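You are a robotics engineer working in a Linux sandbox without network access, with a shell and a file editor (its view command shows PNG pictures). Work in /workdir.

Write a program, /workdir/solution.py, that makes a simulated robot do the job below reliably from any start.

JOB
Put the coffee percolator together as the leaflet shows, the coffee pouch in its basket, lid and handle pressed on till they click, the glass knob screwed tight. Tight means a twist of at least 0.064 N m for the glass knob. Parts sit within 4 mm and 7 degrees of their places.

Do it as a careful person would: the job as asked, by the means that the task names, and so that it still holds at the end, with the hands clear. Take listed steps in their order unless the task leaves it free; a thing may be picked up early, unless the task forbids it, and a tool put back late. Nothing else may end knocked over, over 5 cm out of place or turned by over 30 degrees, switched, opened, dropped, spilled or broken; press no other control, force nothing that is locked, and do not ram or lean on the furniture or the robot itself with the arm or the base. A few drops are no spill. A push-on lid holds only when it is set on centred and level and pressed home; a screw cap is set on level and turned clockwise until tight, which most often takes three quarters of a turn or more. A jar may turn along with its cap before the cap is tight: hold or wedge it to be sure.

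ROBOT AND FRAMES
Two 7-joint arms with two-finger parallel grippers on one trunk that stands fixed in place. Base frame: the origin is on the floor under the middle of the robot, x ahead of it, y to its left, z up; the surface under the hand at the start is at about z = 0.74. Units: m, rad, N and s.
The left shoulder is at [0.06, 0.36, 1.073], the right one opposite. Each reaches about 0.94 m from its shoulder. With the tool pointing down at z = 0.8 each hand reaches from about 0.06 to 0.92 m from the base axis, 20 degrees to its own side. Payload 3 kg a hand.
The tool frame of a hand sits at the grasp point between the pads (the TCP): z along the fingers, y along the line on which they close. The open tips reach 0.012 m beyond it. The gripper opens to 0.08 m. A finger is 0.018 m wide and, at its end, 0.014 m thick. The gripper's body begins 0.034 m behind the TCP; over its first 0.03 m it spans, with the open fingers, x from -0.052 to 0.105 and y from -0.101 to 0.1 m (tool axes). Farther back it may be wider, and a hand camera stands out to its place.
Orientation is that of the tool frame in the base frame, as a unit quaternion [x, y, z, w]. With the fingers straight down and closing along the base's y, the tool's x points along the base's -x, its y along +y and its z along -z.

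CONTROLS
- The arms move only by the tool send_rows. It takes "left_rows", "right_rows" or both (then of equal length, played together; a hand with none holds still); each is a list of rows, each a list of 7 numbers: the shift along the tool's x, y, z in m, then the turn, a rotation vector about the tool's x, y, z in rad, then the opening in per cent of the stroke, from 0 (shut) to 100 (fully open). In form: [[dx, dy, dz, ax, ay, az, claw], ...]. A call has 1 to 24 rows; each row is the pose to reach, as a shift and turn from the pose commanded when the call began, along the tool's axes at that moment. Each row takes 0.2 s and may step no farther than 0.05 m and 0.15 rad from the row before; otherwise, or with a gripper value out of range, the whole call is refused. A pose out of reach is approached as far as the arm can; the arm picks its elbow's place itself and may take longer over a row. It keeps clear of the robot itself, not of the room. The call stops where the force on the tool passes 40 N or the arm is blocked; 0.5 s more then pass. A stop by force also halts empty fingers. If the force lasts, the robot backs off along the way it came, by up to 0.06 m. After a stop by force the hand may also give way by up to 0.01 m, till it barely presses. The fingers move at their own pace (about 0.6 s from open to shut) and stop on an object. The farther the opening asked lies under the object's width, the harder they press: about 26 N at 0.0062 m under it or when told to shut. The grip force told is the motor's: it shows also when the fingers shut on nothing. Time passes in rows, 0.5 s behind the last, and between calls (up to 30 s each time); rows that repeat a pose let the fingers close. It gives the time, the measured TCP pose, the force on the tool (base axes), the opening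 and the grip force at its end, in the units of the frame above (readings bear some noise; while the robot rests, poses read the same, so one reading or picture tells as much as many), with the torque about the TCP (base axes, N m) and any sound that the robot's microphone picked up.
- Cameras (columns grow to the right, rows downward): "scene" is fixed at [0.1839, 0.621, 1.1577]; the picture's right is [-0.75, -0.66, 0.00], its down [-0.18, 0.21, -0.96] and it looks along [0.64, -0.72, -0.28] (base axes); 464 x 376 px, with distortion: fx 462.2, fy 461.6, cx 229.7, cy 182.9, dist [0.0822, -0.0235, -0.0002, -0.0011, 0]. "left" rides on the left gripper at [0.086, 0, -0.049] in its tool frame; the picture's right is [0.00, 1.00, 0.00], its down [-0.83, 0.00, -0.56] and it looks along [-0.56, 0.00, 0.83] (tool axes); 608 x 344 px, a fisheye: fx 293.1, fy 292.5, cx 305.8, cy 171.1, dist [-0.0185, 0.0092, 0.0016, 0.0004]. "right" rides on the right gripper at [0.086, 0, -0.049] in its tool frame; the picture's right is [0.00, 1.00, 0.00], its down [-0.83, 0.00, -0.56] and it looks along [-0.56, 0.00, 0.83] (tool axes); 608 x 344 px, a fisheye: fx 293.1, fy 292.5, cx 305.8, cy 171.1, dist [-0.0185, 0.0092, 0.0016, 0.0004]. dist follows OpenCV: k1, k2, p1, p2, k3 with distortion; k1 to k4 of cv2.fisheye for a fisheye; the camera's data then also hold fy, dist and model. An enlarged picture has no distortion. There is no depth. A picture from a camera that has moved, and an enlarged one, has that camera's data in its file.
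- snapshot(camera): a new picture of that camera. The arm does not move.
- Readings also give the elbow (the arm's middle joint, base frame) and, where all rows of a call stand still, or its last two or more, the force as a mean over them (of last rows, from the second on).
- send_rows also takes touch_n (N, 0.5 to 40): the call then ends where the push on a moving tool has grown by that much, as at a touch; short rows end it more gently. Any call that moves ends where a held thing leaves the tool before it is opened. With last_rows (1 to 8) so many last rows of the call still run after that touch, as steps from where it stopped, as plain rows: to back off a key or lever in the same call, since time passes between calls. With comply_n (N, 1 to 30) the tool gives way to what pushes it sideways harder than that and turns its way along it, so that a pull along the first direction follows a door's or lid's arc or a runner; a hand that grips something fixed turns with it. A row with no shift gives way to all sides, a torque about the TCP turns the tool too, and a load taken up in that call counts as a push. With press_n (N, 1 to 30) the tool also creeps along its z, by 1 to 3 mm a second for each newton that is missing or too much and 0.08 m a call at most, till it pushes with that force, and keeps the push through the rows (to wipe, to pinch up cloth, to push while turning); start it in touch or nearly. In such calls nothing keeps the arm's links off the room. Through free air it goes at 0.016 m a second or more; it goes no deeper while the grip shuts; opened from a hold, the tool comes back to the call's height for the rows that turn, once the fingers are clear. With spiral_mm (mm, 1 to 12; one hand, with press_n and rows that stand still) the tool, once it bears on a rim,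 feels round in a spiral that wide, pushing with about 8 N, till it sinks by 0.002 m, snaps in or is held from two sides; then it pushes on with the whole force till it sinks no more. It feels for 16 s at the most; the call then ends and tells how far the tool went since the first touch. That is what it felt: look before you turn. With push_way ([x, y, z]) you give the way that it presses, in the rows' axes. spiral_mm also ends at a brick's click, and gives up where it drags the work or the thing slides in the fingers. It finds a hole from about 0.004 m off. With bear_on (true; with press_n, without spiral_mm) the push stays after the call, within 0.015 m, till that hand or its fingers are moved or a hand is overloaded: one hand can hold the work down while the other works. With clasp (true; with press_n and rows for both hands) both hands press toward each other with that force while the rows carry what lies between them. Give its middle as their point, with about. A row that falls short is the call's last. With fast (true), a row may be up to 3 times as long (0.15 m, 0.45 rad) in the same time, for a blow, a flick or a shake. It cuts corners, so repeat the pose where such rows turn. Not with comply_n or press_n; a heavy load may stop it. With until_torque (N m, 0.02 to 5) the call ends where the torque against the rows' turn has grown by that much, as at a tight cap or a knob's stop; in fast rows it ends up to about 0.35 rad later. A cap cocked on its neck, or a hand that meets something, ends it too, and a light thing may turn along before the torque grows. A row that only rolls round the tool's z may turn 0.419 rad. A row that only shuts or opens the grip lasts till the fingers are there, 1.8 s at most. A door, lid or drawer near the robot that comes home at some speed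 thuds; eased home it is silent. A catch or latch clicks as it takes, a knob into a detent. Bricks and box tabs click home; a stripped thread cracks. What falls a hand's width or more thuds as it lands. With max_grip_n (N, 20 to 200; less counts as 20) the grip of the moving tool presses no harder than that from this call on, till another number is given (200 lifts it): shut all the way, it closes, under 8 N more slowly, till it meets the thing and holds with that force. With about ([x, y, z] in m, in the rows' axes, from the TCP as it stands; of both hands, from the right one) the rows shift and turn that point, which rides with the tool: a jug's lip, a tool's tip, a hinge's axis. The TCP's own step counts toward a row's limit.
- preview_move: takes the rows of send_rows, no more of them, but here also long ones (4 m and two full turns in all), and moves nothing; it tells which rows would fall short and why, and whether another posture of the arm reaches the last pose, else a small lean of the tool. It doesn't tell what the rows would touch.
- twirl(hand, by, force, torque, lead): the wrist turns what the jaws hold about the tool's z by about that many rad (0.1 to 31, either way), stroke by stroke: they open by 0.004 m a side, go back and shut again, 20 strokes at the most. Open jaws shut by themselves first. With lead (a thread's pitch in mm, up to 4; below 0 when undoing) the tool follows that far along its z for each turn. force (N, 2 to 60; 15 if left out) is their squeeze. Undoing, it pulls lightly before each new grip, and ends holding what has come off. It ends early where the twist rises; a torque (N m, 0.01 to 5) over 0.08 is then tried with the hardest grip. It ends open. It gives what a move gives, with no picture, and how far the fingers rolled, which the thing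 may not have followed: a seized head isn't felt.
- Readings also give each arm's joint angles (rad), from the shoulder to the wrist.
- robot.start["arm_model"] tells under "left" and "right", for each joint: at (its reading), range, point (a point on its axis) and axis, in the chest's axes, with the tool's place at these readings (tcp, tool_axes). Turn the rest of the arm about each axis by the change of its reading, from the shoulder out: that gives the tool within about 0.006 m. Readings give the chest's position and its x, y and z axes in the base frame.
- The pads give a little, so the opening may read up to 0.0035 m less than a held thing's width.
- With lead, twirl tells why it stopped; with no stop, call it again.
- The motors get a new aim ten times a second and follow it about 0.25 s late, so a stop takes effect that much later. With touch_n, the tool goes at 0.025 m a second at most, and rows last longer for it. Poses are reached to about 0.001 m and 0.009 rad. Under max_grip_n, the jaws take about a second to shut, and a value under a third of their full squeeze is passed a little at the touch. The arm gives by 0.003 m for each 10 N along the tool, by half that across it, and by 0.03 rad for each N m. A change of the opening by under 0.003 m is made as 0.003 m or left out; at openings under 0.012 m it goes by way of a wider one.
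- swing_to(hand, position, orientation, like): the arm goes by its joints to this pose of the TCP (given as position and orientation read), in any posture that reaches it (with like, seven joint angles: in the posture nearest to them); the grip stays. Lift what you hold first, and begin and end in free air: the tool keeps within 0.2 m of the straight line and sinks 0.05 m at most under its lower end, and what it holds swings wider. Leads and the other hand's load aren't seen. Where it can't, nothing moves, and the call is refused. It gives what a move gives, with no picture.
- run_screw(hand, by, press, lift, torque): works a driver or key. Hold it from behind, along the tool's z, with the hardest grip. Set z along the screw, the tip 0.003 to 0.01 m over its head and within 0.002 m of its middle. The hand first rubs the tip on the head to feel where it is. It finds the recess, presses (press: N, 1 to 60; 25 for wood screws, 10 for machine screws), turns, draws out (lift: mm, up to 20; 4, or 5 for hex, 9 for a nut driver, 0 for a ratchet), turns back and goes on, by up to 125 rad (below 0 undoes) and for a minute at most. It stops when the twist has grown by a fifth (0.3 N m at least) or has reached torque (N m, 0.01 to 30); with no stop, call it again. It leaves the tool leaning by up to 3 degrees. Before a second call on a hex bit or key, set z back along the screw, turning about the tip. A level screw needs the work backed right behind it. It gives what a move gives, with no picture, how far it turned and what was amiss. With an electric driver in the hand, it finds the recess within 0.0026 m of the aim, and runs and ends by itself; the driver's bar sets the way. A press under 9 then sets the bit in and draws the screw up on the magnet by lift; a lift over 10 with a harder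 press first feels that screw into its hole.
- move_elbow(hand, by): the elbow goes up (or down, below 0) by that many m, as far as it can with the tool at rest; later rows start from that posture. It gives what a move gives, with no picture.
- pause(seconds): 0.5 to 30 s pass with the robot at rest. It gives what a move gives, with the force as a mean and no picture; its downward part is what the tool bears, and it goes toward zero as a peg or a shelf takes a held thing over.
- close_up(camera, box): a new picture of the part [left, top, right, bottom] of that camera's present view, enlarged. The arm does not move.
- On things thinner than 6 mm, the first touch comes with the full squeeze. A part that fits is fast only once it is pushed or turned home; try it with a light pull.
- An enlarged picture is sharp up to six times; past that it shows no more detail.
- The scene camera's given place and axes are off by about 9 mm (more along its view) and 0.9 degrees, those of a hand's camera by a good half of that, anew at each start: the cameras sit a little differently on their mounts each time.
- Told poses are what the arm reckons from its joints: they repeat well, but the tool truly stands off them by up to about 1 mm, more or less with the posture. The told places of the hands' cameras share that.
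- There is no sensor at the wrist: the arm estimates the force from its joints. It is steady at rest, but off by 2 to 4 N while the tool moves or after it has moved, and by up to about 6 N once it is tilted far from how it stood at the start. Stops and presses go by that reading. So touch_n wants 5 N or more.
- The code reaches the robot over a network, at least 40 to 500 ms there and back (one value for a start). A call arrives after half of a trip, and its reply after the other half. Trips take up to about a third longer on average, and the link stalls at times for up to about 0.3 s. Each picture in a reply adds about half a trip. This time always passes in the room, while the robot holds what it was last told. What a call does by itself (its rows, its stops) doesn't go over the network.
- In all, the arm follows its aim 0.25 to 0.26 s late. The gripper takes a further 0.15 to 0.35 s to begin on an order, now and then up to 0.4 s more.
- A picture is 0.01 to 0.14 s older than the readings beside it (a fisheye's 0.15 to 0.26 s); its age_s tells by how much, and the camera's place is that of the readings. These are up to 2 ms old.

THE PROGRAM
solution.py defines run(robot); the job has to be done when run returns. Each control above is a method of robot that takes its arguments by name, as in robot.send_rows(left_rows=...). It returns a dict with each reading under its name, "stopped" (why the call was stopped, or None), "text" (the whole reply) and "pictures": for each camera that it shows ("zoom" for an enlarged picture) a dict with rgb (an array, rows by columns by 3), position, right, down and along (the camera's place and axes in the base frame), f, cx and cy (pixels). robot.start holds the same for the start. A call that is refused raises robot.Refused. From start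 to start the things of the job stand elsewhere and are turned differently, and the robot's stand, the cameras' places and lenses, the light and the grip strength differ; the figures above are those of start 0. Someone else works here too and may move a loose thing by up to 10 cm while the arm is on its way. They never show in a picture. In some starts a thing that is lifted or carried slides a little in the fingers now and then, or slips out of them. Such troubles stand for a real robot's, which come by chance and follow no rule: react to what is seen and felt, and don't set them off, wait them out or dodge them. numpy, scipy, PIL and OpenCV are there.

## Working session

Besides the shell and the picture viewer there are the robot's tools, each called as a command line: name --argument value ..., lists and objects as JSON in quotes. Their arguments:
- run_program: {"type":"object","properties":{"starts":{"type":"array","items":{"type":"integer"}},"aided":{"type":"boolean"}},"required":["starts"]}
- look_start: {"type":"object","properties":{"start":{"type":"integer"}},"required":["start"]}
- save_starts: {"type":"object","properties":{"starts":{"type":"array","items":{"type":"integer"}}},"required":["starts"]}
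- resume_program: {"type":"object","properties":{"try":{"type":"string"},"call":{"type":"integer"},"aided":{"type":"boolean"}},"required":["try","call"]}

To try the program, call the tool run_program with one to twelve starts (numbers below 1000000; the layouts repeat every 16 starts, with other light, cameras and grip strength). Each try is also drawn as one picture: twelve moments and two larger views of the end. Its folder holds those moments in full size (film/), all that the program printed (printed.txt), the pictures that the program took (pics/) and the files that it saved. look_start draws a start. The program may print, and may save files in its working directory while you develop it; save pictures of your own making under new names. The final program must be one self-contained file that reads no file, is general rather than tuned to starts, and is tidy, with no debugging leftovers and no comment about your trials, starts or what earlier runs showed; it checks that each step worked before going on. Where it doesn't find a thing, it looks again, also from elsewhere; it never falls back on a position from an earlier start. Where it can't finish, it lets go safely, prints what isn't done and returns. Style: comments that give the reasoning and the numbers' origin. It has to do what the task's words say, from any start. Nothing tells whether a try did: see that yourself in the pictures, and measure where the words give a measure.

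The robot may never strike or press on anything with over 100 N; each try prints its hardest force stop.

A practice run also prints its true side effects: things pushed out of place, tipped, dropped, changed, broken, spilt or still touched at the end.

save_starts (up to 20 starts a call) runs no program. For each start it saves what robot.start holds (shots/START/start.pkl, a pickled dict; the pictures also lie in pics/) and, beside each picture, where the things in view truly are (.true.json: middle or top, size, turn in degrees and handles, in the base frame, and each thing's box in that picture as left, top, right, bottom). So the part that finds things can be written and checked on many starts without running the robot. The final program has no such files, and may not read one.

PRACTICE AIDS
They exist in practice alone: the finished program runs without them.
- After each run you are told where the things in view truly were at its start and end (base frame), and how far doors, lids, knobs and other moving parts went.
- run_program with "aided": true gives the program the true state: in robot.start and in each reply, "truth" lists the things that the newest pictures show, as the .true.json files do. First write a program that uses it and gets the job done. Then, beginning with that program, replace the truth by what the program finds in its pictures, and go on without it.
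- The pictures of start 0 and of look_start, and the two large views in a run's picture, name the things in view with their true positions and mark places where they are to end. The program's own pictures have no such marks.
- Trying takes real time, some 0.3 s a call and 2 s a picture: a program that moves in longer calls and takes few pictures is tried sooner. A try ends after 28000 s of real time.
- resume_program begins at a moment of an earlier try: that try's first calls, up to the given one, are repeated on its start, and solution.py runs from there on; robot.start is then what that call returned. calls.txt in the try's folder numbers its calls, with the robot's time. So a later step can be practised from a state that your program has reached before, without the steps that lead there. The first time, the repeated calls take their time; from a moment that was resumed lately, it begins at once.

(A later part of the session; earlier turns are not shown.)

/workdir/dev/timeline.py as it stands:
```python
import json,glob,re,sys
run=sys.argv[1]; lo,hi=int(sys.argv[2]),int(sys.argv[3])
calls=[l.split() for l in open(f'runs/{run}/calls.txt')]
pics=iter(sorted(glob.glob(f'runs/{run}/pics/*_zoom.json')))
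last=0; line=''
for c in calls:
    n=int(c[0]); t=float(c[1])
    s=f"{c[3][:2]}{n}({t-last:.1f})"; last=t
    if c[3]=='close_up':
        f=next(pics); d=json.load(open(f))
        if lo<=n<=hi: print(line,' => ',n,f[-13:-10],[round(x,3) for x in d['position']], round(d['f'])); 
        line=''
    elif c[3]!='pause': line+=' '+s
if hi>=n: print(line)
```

View /tmp/a.png

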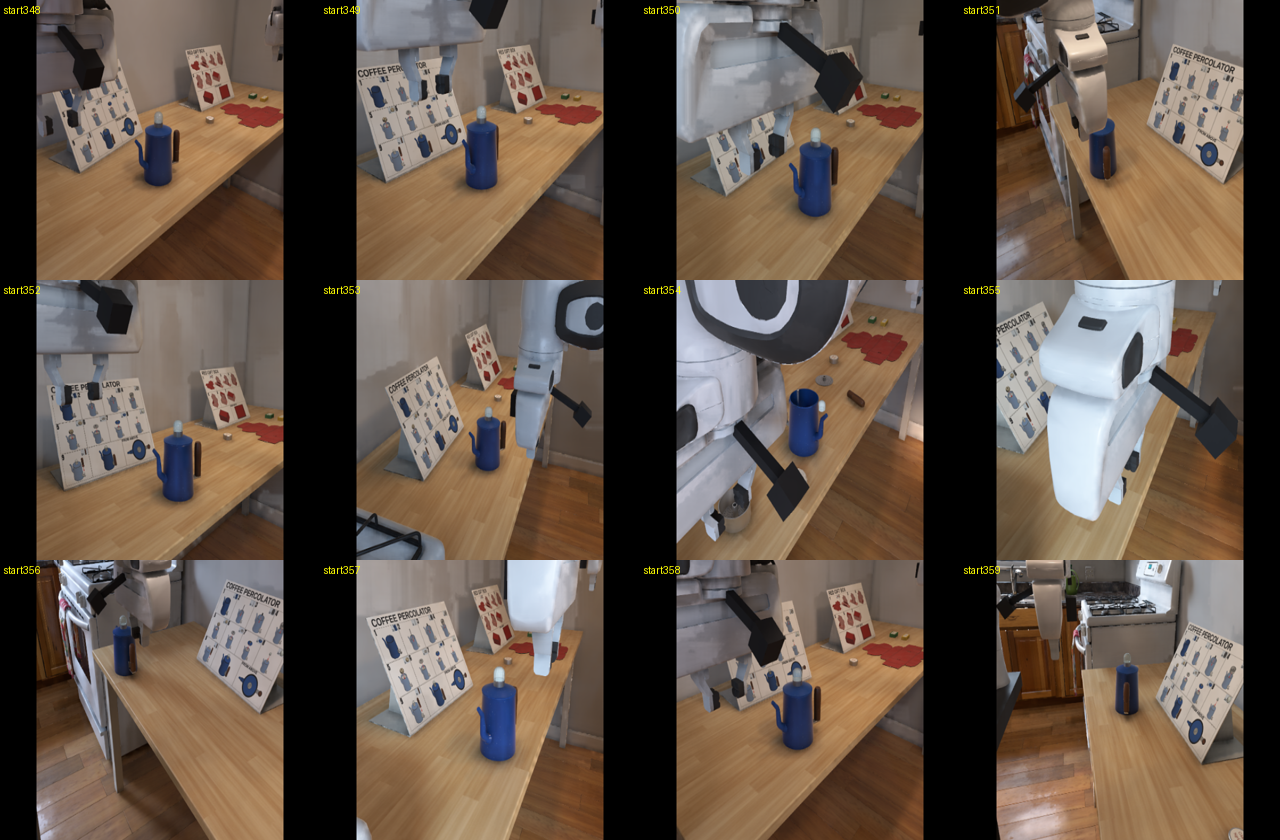

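View /workdir/runs/080_start354/film.png

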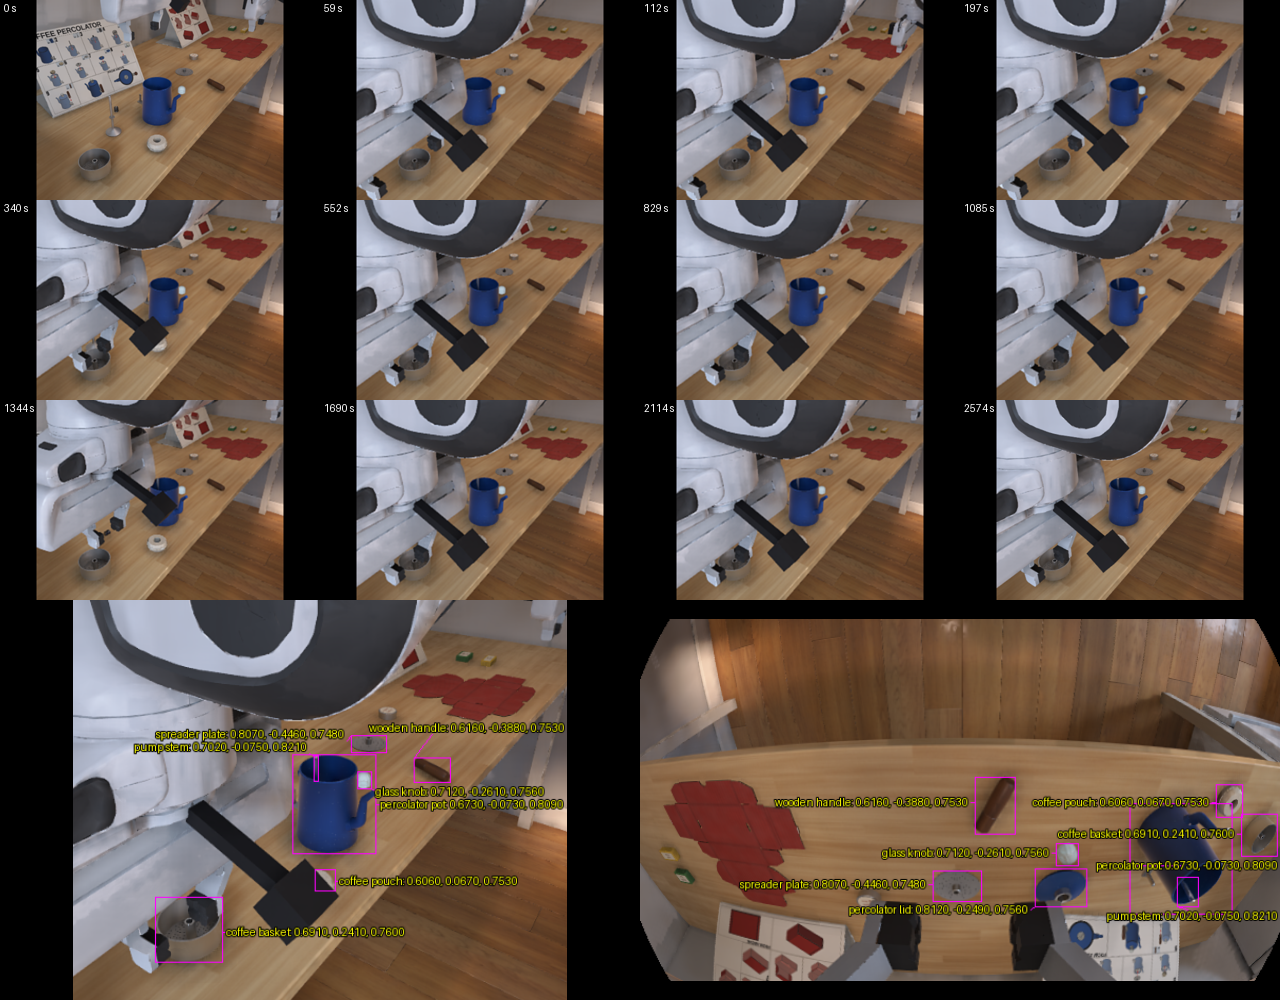

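```bash
cd /workdir && ls src dev && sed -n 1,520p solution.py
```

```text
dev:
armshow.py
base0.py
collect.py
dims.py
e1.py
e2.py
e3.py
e4.py
e5.py
e6.py
e7.py
e8.py
ed.py
ends.py
far.py
fk.py
lint.py
loads.pkl
loads.py
margins.py
mkres.py
mksv.py
mounts.pkl
plansim.py
solution_052.py
solution_059.py
solution_072.py
solution_078.py
solution_080.py
src_026
src_030
src_040
src_051
src_057
src_059
src_072
src_078
sv.pkl
svshow.py
svtest.py
timeline.py
vt.py
walls.pkl
x1.py
x_arm.py
x_h.py
x_slip.py

src:
a_head.py
b_vision.py
c_parts.py
d_hands.py
e_table.py
f_job.py
z_dev.py
"""Put the coffee percolator together.

The leaflet's order is: stem into the well of the pot, then spring, basket, pouch and spreader
plate down the stem, lid pressed on, knob screwed into the lid, handle pressed onto its pin.

Every part is round, so each is described by its cross-section and found by laying the edges of
that shape over the pictures of the hand cameras. Each part is measured three times: on the
table to grip it, in the fingers to aim it, and in its place to check it.

Units are m, rad and N in the base frame, except where a table says mm.
"""
from copy import copy
from dataclasses import dataclass, replace
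from functools import cached_property, lru_cache
from itertools import product

import cv2
import numpy as np
from scipy.optimize import least_squares
from scipy.spatial.transform import Rotation

MM = 0.001
TABLE = 0.74  # height of the table top, from the task
UP = np.array([0.0, 0.0, 1.0])
SKIN = 5 * MM  # spacing of the points that stand for a surface when room is checked


def unit(v):
    return v / (np.linalg.norm(v, axis=-1, keepdims=True) + 1e-12)


def turn(vector):
    """The matrix of a rotation vector."""
    return Rotation.from_rotvec(vector).as_matrix()


def heading(angle):
    """The level unit vector at this angle from the base's x."""
    return np.array([np.cos(angle), np.sin(angle), 0.0])


def sloping(angle, slope):
    return np.cos(slope) * heading(angle) + np.sin(slope) * UP


def bearing(v):
    return float(np.arctan2(v[1], v[0]))


def wrap(angle):
    return (angle + np.pi) % (2 * np.pi) - np.pi


def gap(a, b):
    """The level distance between points."""
    return np.linalg.norm(np.asarray(a)[..., :2] - np.asarray(b)[..., :2], axis=-1)


def at_height(point, z):
    return np.array([point[0], point[1], z])


def square_to(axis):
    """Two unit vectors that make a right-handed frame with the axis."""
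    first = unit(np.cross(np.eye(3)[np.argmin(np.abs(axis))], axis))
    return first, np.cross(axis, first)


def ring(radius, height, count):
    return np.array([radius * heading(2 * np.pi * k / count) + height * UP for k in range(count)])


def grid(spans, step):
    """Shifts in steps over a box with these half sizes."""
    lines = [np.arange(-round(span / step), round(span / step) + 1) * step for span in spans]
    return np.stack(np.meshgrid(*lines, indexing="ij"), axis=-1).reshape(-1, len(spans))


# The part of the table's plane that the hands can reach, in steps of 3 mm.
TABLE_SPOTS = np.array([0.74, -0.12, TABLE]) + grid((0.24, 0.58, 0), 3 * MM)


@dataclass(frozen=True)
class Place:
    """Where a round part is: the middle of its foot, the way its axis points, and how well
    that matched the picture (0 to 1)."""
    foot: np.ndarray
    axis: np.ndarray
    match: float = 0.0

    def frame(self):
        return np.column_stack([*square_to(self.axis), self.axis])

    def along(self, distance):
        return self.foot + distance * self.axis

    def moved(self, shift):
        return replace(self, foot=self.foot + shift)

    def turned(self, spin, about):
        return replace(self, foot=about + turn(spin * UP) @ (self.foot - about), axis=turn(spin * UP) @ self.axis)

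    def lies(self):
        return self.axis[2] < 0.7


# ---------------------------------------------------------------------------------- shapes


class Lathe:
    """A solid of revolution, given by its cross-section: (radius, height) in mm, out along the
    bottom, up the outside, in over the top and down the bore. Flutes, coils or folds take the
    true edges up to rough mm from it."""

    CELL = 0.25 * MM

    def __init__(self, *section, rough=0.3):
        self.section, self.rough = np.array(section, float) * MM, rough * MM
        self.radius, self.height = self.section.max(axis=0)
        solid = np.zeros((int(self.height / self.CELL) + 5, int(self.radius / self.CELL) + 5), np.uint8)
        cv2.fillPoly(solid, [np.round(self.section / self.CELL + [0, 2]).astype(np.int32)], 1)
        # Shaved by a cell, so that a point on the surface doesn't hide itself.
        self.solid = cv2.erode(solid, np.ones((3, 3), np.uint8)) > 0
        self.sides = np.roll(self.section, -1, axis=0) - self.section
        self.normals = unit(self.sides[:, ::-1] * [1, -1])
        outline = np.vstack([np.linspace(corner, corner + side, int(np.linalg.norm(side) / SKIN) + 1, endpoint=False)
                             for corner, side in zip(self.section, self.sides)])
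        self.skin = np.vstack([ring(r, z, int(2 * np.pi * r / SKIN) + 1) for r, z in outline])

    def hides(self, place, points, eye):
        """Which of the points this solid hides from the eye."""
        frame = place.frame()
        start = (points - place.foot) @ frame
        way = unit(eye - points) @ frame
        # Each ray is followed through the ball round the solid.
        ball = np.hypot(self.radius, self.height / 2)
        entry = np.maximum(0.7 * MM, ((self.height / 2 * UP - start) * way).sum(axis=1) - ball)
        steps = entry[:, None] + np.arange(0, 2 * ball, 0.8 * MM)
        x, y, z = (start[:, k, None] + way[:, k, None] * steps for k in range(3))
        rows = np.clip(z / self.CELL + 2.5, 0, self.solid.shape[0] - 1).astype(int)
        columns = np.minimum(np.hypot(x, y) / self.CELL + 0.5, self.solid.shape[1] - 1).astype(int)
        return self.solid[rows, columns].any(axis=1)

    def surface(self, place):
        return place.foot + self.skin @ place.frame().T

    def screen(self, place):
        return lambda points, eye: self.hides(place, points, eye)

    def edges(self, place, eye, spacing):
        """Points on the edges that show from the eye, and the edges' directions there."""
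        frame = place.frame()
        ex, ey, ez = (eye - place.foot) @ frame
        out, toward = np.hypot(ex, ey) + 1e-9, np.arctan2(ey, ex)
        points, ways = [], []
        for k, (r, z) in enumerate(self.section):
            before, after = self.normals[k - 1], self.normals[k]
            if r > 0 and before[0] * after[1] > before[1] * after[0]:
                # A corner that stands out of the section is a circle. A sharp one always shows
                # as an edge, a blunt one only where the surface turns away from the eye.
                count = max(12, int(2 * np.pi * r / spacing))
                angle = toward + (np.arange(count) + 0.5) * 2 * np.pi / count
                sight = np.column_stack([out * np.cos(angle - toward) - r, np.full(count, ez - z)])
                first, second = sight @ before > 0, sight @ after > 0
                angle = angle[(first | second) if before @ after < 0.6 else (first != second)]
                points.append(np.column_stack([r * np.cos(angle), r * np.sin(angle), 0 * angle + z]))
                ways.append(np.column_stack([-np.sin(angle), np.cos(angle), 0 * angle]))
            if after[0] > 0.05:
                # An outward side is a cone, whose outline is two straight lines.
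                cosine = (r - after[1] * (ez - z) / after[0]) / out
                count = int(np.linalg.norm(self.sides[k]) / spacing + 0.5)
                if abs(cosine) < 1 and count:
                    line = self.section[k] + (np.arange(count)[:, None] + 0.5) / count * self.sides[k]
                    for angle in toward + np.array([-1, 1]) * np.arccos(cosine):
                        plane = np.array([heading(angle), UP])
                        points.append(line @ plane)
                        ways.append(np.tile(unit(self.sides[k]) @ plane, (count, 1)))
        points, ways = place.foot + np.vstack(points) @ frame.T, np.vstack(ways) @ frame.T
        shown = ~self.hides(place, points, eye)
        return points[shown], ways[shown]


# -------------------------------------------------------------------------------- pictures


def sample(image, pixels):
    """The image's values at these pixels; zero outside it."""
    shape = pixels.shape[:-1]
    flat = np.clip(pixels.reshape(-1, 2), -9, 9999).astype(np.float32)
    # OpenCV's remap takes fewer than 32768 points a row.
    padded = np.vstack([flat, np.zeros((-len(flat) % 256 + 256, 2), np.float32)]).reshape(-1, 256, 2)
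    values = cv2.remap(image, padded, None, cv2.INTER_LINEAR)
    return values.reshape(-1, *image.shape[2:])[:len(flat)].reshape(shape + image.shape[2:])


def disc(radius):
    return cv2.getStructuringElement(cv2.MORPH_ELLIPSE, (2 * round(radius) + 1,) * 2)


class View:
    """An enlarged picture, which is a plain pinhole's, the place of its camera, and the screen
    that its own hand makes. A screen tells which of some points it hides from an eye."""

    # A step in the logarithm of the light of this much a pixel counts as half an edge. The
    # wood's grain and the soft shadows stay well under it.
    EDGE = 0.03

    def __init__(self, picture, mount, hand):
        self.picture, self.hand, self.focal = picture, hand, picture["f"]
        self.centre = np.array([picture["cx"], picture["cy"]])
        self.remount(mount)
        # With logarithms, an edge counts as much in the dark pot as in the sun.
        self.light = np.log(cv2.GaussianBlur(picture["rgb"].astype(np.float32), (0, 0), 0.8) + 10)
        dx, dy = (cv2.Sobel(self.light, -1, k, 1 - k, scale=1 / 8) for k in (1, 0))
        self.slopes = np.dstack([(dx * dx).mean(2), (dx * dy).mean(2), (dy * dy).mean(2)])
        self.fields = {}

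    def remount(self, mount):
        """Correct the camera's told place by a shift and a turn along its own axes."""
        told = np.array([self.picture[k] for k in ("right", "down", "along")])
        self.eye = self.picture["position"] + mount[:3] @ told
        self.axes = turn(mount[3:]).T @ told

    def pixels(self, points):
        local = (points - self.eye) @ self.axes.T
        return self.centre + self.focal * local[..., :2] / np.maximum(local[..., 2:], 1e-3)

    def pixel_size(self, point):
        return max((point - self.eye) @ self.axes[2], 0.03) / self.focal

    def shows(self, points):
        pixels = self.pixels(points)
        inside = ((pixels > 2) & (pixels < np.array(self.light.shape[1::-1]) - 3)).all(axis=-1)
        return inside & ~self.hand(points, self.eye)

    @cached_property
    def colours(self):
        """Each pixel's brightness, warmth (red over blue) and redness (red over green), as
        logarithms less the table's. That takes out the light and the camera's colour cast.
        Brightness is taken against the pixels round about, which takes out the shadows too."""
        red, green, blue = cv2.split(self.light)
        light = (red + green + blue) / 3
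        around = cv2.medianBlur((light * 40).astype(np.uint8), 91) / np.float32(40)  # it takes bytes only
        table = self.pixels(TABLE_SPOTS[self.shows(TABLE_SPOTS)])
        return [plane - np.median(sample(plane, table)) for plane in (light - around, red - blue, red - green)]

    @cached_property
    def grey(self):
        """A mask of what isn't wood. The table's sheen is up to 0.25 less warm than the rest of
        it; paper and steel are greyer."""
        return cv2.morphologyEx((self.colours[1] < -0.25).astype(np.float32), cv2.MORPH_OPEN, disc(4))

    def silhouette(self, skin):
        """A mask of the pixels that a thing with this skin covers."""
        mask = np.zeros(self.light.shape[:2], np.float32)
        x, y = np.round(self.pixels(skin)).astype(int).T
        inside = (x >= 0) & (y >= 0) & (x < mask.shape[1]) & (y < mask.shape[0])
        mask[y[inside], x[inside]] = 1
        return cv2.erode(cv2.dilate(mask, disc(12)), disc(10))  # fills in between the skin's points

    def across(self, points, ways):
        """In the picture, the unit normals of edges that run these ways."""
        run = unit(self.pixels(points + MM * ways) - self.pixels(points))
        return run[:, ::-1] * [1, -1]

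    def field(self, blur):
        """Each pixel's edge as a vector at twice its angle and at most 1 long, smeared over
        about blur pixels. Along a line it adds up; on dots and noise it cancels."""
        blur = max(1, round(blur))
        if blur not in self.fields:
            xx, xy, yy = cv2.split(self.slopes)
            field = np.dstack([xx - yy, 2 * xy]) / (xx + yy + self.EDGE ** 2)[..., None]
            field = cv2.GaussianBlur(field, (0, 0), blur) * np.hypot(1, blur / 1.5)
            self.fields[blur] = field / np.maximum(1, np.linalg.norm(field, axis=2, keepdims=True))
        return self.fields[blur]

    def support(self, points, ways, shifts, step):
        """For each shift of these edges, how well the picture bears them out (0 to 1)."""
        nx, ny = self.across(points, ways).T
        field = self.field(0.5 * step / self.pixel_size(points.mean(axis=0)))
        found = sample(field, self.pixels(points + shifts[:, None]))
        return (found[..., 0] * (nx * nx - ny * ny) + found[..., 1] * 2 * nx * ny).mean(axis=1)

    def nearest_edges(self, points, ways, reach):
        """For each point, the best edge of its direction within reach pixels: where it is, its
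        normal, and its strength (0 for none)."""
        pixels, normals = self.pixels(points), self.across(points, ways)
        offsets = np.arange(-np.ceil(reach) - 1, np.ceil(reach) + 1.5)
        xx, xy, yy = np.moveaxis(sample(self.slopes, pixels[:, None] + offsets[:, None] * normals[:, None]), 2, 0)
        nx, ny = normals[:, :1], normals[:, 1:]
        energy = np.maximum(xx * nx * nx + 2 * xy * nx * ny + yy * ny * ny, 0)
        # With 0.8 of its energy along the normal, an edge runs within 27 degrees of the way sought.
        strength = energy / (energy + self.EDGE ** 2) * (energy > 0.8 * (xx + yy))
        # A parabola through three neighbours places each peak to a fraction of a pixel.
        left, here, right = (np.sqrt(energy[:, k:len(offsets) - 2 + k]) for k in range(3))
        peak = (here >= left) & (here > right)
        offsets = offsets[1:-1] + peak * 0.5 * (right - left) / np.where(peak, 2 * here - left - right, 1)
        strength = strength[:, 1:-1] * peak
        pick = np.arange(len(points)), np.argmax(strength * np.exp(-(offsets / reach) ** 2), axis=1)
        return pixels + offsets[pick][:, None] * normals, normals, strength[pick]


def visible_edges(view, shape, place, spacing, screens):
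    points, ways = shape.edges(place, view.eye, spacing)
    shown = view.shows(points)
    for screen in screens:
        shown &= ~screen(points, view.eye)
    return points[shown], ways[shown]


def fit(views, shape, place, slack, lean=0.0, screens=(), reach=2 * MM):
    """Move the shape from a place that is right within about reach till its edges lie on those
    in the views. slack (x, y, z) and lean tell how far it can truly be off in each way; zero
    holds it. The result's match is the share of its edges that were found."""
    slack = np.array([*slack, lean, lean]) + 1e-9
    first, sideways = place, np.array(square_to(place.axis))
    centre = first.along(shape.height / 2)

    def moved(change):
        spin = turn(change[3:] @ sideways)
        return lambda points: centre + change[:3] + (points - centre) @ spin.T

    change, match = np.zeros(5), 0.0
    # Least squares, with the search for each point's edge narrowed round by round.
    for share in (1, 0.7, 0.5, 0.3, 0.15, 0, 0):
        rows, misses, hits = [np.diag(1 / slack)], [-change / slack], []
        for view in views:
            size = view.pixel_size(centre)
            points, ways = visible_edges(view, shape, place, 5 * size, screens)
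            if len(points) < 12:
                continue
            span = max(1.8, max(share * reach, 1.5 * shape.rough) / size)
            found, normals, strength = view.nearest_edges(points, ways, span)
            miss = ((found - view.pixels(points)) * normals).sum(axis=1)
            # Neighbouring points share their errors, so each counts as good to 2 pixels only.
            weight = np.sqrt(strength / (1 + (miss / (0.4 * span)) ** 2)) / 2
            slopes = [((view.pixels(moved(nudge)(points)) - view.pixels(points)) * normals).sum(axis=1) / 1e-5
                      for nudge in 1e-5 * np.eye(5)]
            rows.append(np.column_stack(slopes) * weight[:, None])
            misses.append(miss * weight)
            hits.append(np.sqrt(strength) * (np.abs(miss) < max(1.0, shape.rough / size)))
        if not hits:
            return replace(first, match=0.0)
        change = change + slack * np.linalg.lstsq(np.vstack(rows) * slack, np.concatenate(misses), rcond=None)[0]
        place = Place(moved(change)(first.foot), turn(change[3:] @ sideways) @ first.axis)
        match = float(np.concatenate(hits).mean())
    return replace(place, match=match)


def locate(views, shape, place, spans, lean=0.0, screens=()):
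    """Find the shape within spans (x, y, z) of the place: try a grid of shifts, a finer one
    round each of the best few, and fit from there. Several are followed up because the two
    edges of a thin wall are easily taken for each other."""
    spacing = (shape.radius + shape.height) / 20
    edges = [(view, *visible_edges(view, shape, place, spacing, screens)) for view in views]

    def scores(shifts, step):
        return sum((view.support(points, ways, shifts, step) for view, points, ways in edges if len(points)),
                   np.zeros(len(shifts)))

    step = max(1.2 * MM, max(spans) / 10)
    coarse = grid(spans, step)
    fine = grid(np.minimum(spans, step), step / 3)
    remaining, results = scores(coarse, step), []
    while len(results) < 4 and remaining.max() > -1:
        shift = coarse[np.argmax(remaining)]
        remaining[np.linalg.norm(coarse - shift, axis=1) < 1.9 * step] = -1
        shift = shift + fine[np.argmax(scores(shift + fine, step / 3))]
        results.append(fit(views, shape, place.moved(shift), spans, lean, screens,
                           reach=step / 2 + lean * (shape.radius + shape.height / 2)))
    return max(results, key=lambda result: result.match)


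def calibrate(views, shape, place, screens):
    """The camera's error on its mount, and the place of a shape that it saw from all sides: only
    with the right mount do the views agree on that place. Also gives how far they still differ."""
    mount, spans = np.zeros(6), (0.015, 0.015, 0.01)
    top = shape.height * UP
    for _ in range(3):
        seen = []
        for view in views:
            view.remount(mount)
            found = locate([view], shape, place, spans, screens=screens)
            seen.append(view.axes @ (found.foot + top - view.eye))

        def misses(guess):
            for view in views:
                view.remount(guess[:6])
            common = at_height(guess[6:], TABLE) + top
            apart = [view.eye + point @ view.axes - common for view, point in zip(views, seen)]
            # A view is good to about 0.3 mm; the task puts the mount's error at 5 mm and 0.009 rad.
            return np.concatenate([np.ravel(apart) / (0.3 * MM), guess[:3] / (5 * MM), guess[3:6] / 0.009])

        best = least_squares(misses, [*mount, *place.foot[:2]], x_scale=MM, loss="soft_l1")
        mount, place, spans = best.x[:6], Place(at_height(best.x[6:], TABLE), UP), (3 * MM,) * 3
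    return mount, place, np.abs(best.fun[:-6]).max() * 0.3 * MM


# ----------------------------------------------------------------------------------- parts


# Colours as View.colours gives them; the limits lie about halfway between part and table.
def blue(light, warmth, redness):
    return warmth < -0.9


def cool(light, warmth, redness):
    return warmth < -0.16


def pale(light, warmth, redness):
    return (warmth < -0.16) & (warmth > -0.9) & (light > -0.8)


def dark(light, warmth, redness):
    return (light < -0.4) & (warmth < 0) & (warmth > -0.9)


def brown(light, warmth, redness):
    return (light < -0.3) & (redness > -0.03)


@dataclass(frozen=True, eq=False)
class Part:
    """A part as it is seen, held and fitted. The lengths are measured on the parts."""
    name: str
    shape: Lathe
    colour: object  # tells its colour from the table's ...
    face: tuple     # ... on this circle (radius and height in mm)
    grip: float     # height of the TCP over its foot: low enough to hold, with the tips clear
    width: float    # across that grip
    seat: float     # height of its foot over the pot's once it is in place
    waist: float = 0.0  # if it can lie on its side: how far from its foot it is taken then ...
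    slope: float = 0.0  # ... and how its axis slopes


POT = Part("pot", Lathe((0, 0), (55, 0), (56, 3), (49.6, 136), (48.7, 138), (46.35, 138), (53, 4), (0, 4)),
           cool, (30, 138), grip=0.128, width=0.003, seat=0.0)
STEM = Part("stem", Lathe((0, 0), (25.3, 0), (26, 3.3), (4, 18.3), (4, 59), (8.7, 59), (9, 62.3), (4, 62.3), (4, 141),
                          (2.9, 142), (0, 142)),
            pale, (16, 10), grip=0.132, width=0.008, seat=0.004, waist=0.08, slope=-0.158)
SPRING = Part("spring", Lathe((5.9, 0.7), (7.9, 0.7), (7.9, 17), (5.9, 17), rough=0.7),
              dark, (4, 11), grip=0.014, width=0.016, seat=0.066, waist=0.0085)
BASKET = Part("basket", Lathe((4.5, 0), (39.2, 0), (40.8, 1.7), (42.5, 40), (40.4, 40), (39, 2), (7, 2), (7, 33),
                              (6.3, 34), (4.5, 34)),
              pale, (24, 38), grip=0.032, width=0.014, seat=0.084)
POUCH = Part("pouch", Lathe((9, 0), (25.3, 0), (30.4, 9), (30.2, 13), (26, 26), (11.6, 26), (8.5, 21), rough=1.0),
             pale, (18, 26), grip=0.017, width=0.059, seat=0.087)
PLATE = Part("plate", Lathe((4.5, 0), (43.4, 0), (43.5, 2), (8, 2), (8, 15.3), (7.3, 16), (4.5, 16)),
             pale, (28, 2), grip=0.017, width=0.016, seat=0.124)
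LID = Part("lid", Lathe((43.8, 0), (45.2, 0), (45.8, 7), (49.9, 7), (50, 9), (48.8, 9.6), (16, 20), (16, 32),
                        (10.8, 32), (10.8, 16), (44, 7)),
           blue, (33, 15), grip=0.034, width=0.032, seat=0.131)
KNOB = Part("knob", Lathe((0, 0), (10, 0), (10, 6.7), (16, 6.7), (16.4, 18.5), (14.5, 27), (8, 32), (0, 33), rough=0.8),
            pale, (7, 24), grip=0.021, width=0.032, seat=0.157)
HANDLE = Part("handle", Lathe((4.5, 0), (12, 0), (12, 28), (13, 58.5), (12, 83.5), (9, 89.5), (0, 89.5), (0, 30),
                              (4.5, 30)),
              brown, (4, 45), grip=0.0635, width=0.0255, seat=0.032, waist=0.0635, slope=0.018)
STEPS = (STEM, SPRING, BASKET, POUCH, PLATE, LID, KNOB, HANDLE)
# These are too small or too uneven for their size in a picture to tell how far off they are.
ROUGH = (SPRING, POUCH, KNOB)

RIM = ring(POT.shape.radius, POT.shape.height, 12)
# The handle's pin stands this far out from the pot's axis, on a bracket opposite the spout.
PIN, PIN_OUT = Lathe((0, 0), (4, 0), (4, 29), (3, 30), (0, 30)), 0.086
# Spout, bracket and pin as tubes: distance out toward the pin, height and radius, in mm.
TUBES = (((-52, 52, 9), (-73, 69, 8), (-76, 108, 7), (-93, 130, 5)),
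         ((54, 31, 8), (94, 31, 8)),
         ((86, 35, 4), (86, 62, 4)))


def tubes(pot, yaw):
    """Points along the pot's tubes when the pin faces this way, with direction and radius."""
    plane, rows = np.array([heading(yaw), UP]), []
    for tube in TUBES:
        for first, last in zip(tube, tube[1:]):
            line = np.linspace(first, last, 8) * MM
            way = unit(line[1, :2] - line[0, :2]) @ plane
            rows.append(np.column_stack([pot.foot + line[:, :2] @ plane, np.tile(way, (8, 1)), line[:, 2]]))
    return np.split(np.vstack(rows), [3, 6], axis=1)


def pot_yaw(views, pot):
    """The way the pot's pin faces: where the outlines of its tubes meet the most edges."""
    def score(view, yaw):
        centres, ways, radii = tubes(pot, yaw)
        sideways = radii * unit(np.cross(ways, view.eye - centres))
        points, ways = np.vstack([centres - sideways, centres + sideways]), np.vstack([ways, ways])
        shown = view.shows(points) & ~POT.shape.hides(pot, points, view.eye)
        if not shown.any():
            return 0.0
        return shown.sum() * view.support(points[shown], ways[shown], np.zeros((1, 3)), 3 * MM)[0]

    return max(np.radians(np.arange(-180, 180, 2)), key=lambda yaw: sum(score(view, yaw) for view in views))


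def middle(part, place):
    return place.along(part.shape.height / 2)


def at_rest(part, place, free=False):
    """The measured place, put down on the table. Only the stem is long enough to lie at any
    slope, unless the spot is free: on the rim of its foot, with its tip propped on something or
    out over the edge."""
    if not place.lies():
        return Place(at_height(place.foot, TABLE), UP, place.match)
    axis = place.axis if part is STEM and not free else sloping(bearing(place.axis), part.slope)
    place = Place(middle(part, place) - axis * part.shape.height / 2, axis, place.match)
    skin = part.shape.surface(place)
    bearers = skin[(skin - place.foot) @ axis < 0.01] if part is STEM else skin
    return place.moved((TABLE - bearers[:, 2].min()) * UP)


def resting_places(part, fallen):
    """The ways the part is laid out or, once fallen, can rest, with its middle over the origin."""
    axes = [UP] if part is not HANDLE or fallen else []
    if part is HANDLE or fallen and part.waist:
        axes += [sloping(angle, part.slope) for angle in np.radians(np.arange(0, 360, 30 if part is SPRING else 10))]
    return [at_rest(part, Place(-axis * part.shape.height / 2, axis)).moved(-TABLE * UP) for axis in axes]
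```

```bash
cd /workdir && python3 dev/timeline.py 080_start354 100 260 2>&1 | cut -c1-170 | head -170
```

```text
 se97(8.3) se98(1.0) se99(3.8) sw100(0.9) se101(14.2) se102(1.4) se103(1.4)  =>  105 130 [0.689, 0.122, 0.989] 944
 se106(1.4) se107(3.2) se108(1.1) se109(3.9)  =>  111 137 [0.74, 0.092, 0.874] 1664
  =>  112 138 [0.74, 0.092, 0.874] 488
 se113(2.7) se114(2.0) se115(3.6) se116(1.4) se117(3.2) se118(0.8) se119(1.5) se120(1.1) se121(1.2) se122(4.8)  =>  124 151 [0.598, 0.269, 1.158] 386
 se125(3.9)  =>  127 155 [0.6, 0.04, 1.157] 386
 se128(5.5) se129(1.2) sw130(1.2) se131(5.0)  =>  133 162 [0.598, -0.191, 1.157] 386
 se134(3.8)  =>  136 165 [0.599, -0.421, 1.157] 386
 se137(16.8) sw138(0.9) se139(5.4) se140(1.5) se141(0.8)  =>  143 173 [0.681, 0.121, 0.989] 942
 se144(1.6) se145(2.9) se146(1.2) se147(8.2) se148(0.8) se149(1.2) se150(1.2) se151(1.2) se152(4.2)  =>  154 185 [0.6, 0.27, 1.157] 386
 se155(3.9)  =>  157 188 [0.6, 0.04, 1.158] 386
 se158(5.5) se159(1.1) sw160(0.9) se161(4.8)  =>  163 195 [0.598, -0.191, 1.157] 386
 se164(3.8)  =>  166 198 [0.598, -0.421, 1.156] 386
 se167(10.1) sw168(0.9) se169(5.4) se170(3.2) se171(1.2)  =>  173 206 [0.796, 0.11, 0.831] 1368
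 se174(1.4) se175(0.8) se176(0.7) se177(3.0) se178(1.0) se179(4.3) se180(1.2) se181(0.8) se182(5.4) se183(2.1) sw184(1.2) se185(4.2)  =>  187 221 [0.599, 0.27, 1.157] 386
 se188(3.9)  =>  190 225 [0.6, 0.04, 1.158] 386
 se191(5.5) se192(1.2) sw193(0.8) se194(4.8)  =>  196 231 [0.598, -0.191, 1.157] 386
 se197(3.8)  =>  199 234 [0.599, -0.421, 1.157] 386
 se200(8.0) se201(0.8) se202(3.8) sw203(0.9) se204(5.4) se205(0.8) se206(1.0)  =>  208 244 [0.682, 0.201, 0.99] 948
 se209(1.4) se210(2.9) se211(1.2) se212(4.4)  =>  214 251 [0.661, -0.123, 1.085] 495
  =>  215 252 [0.661, -0.123, 1.085] 810
 se216(1.7) se217(1.0) se218(0.8) se219(5.4) se220(1.2) se221(0.8) se222(5.4) se223(2.8) sw224(1.2) se225(4.2)  =>  227 265 [0.599, 0.27, 1.158] 386
 se228(3.9)  =>  230 268 [0.599, 0.04, 1.157] 386
 se231(5.5) se232(1.2) sw233(0.9) se234(4.8)  =>  236 274 [0.598, -0.191, 1.157] 386
 se237(3.9)  =>  239 277 [0.597, -0.421, 1.158] 386
 se240(15.6) sw241(0.9) se242(3.2)  =>  244 283 [0.549, 0.379, 1.157] 386
 se245(3.8)  =>  247 286 [0.548, 0.15, 1.157] 386
 se248(4.9) sw249(0.9) se250(5.4)  =>  252 291 [0.548, -0.081, 1.158] 386
 se253(3.9)  =>  255 294 [0.549, -0.311, 1.157] 386
 se256(27.4) sw257(0.9) se258(5.0)  =>  260 301 [0.63, 0.19, 1.157] 386
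```

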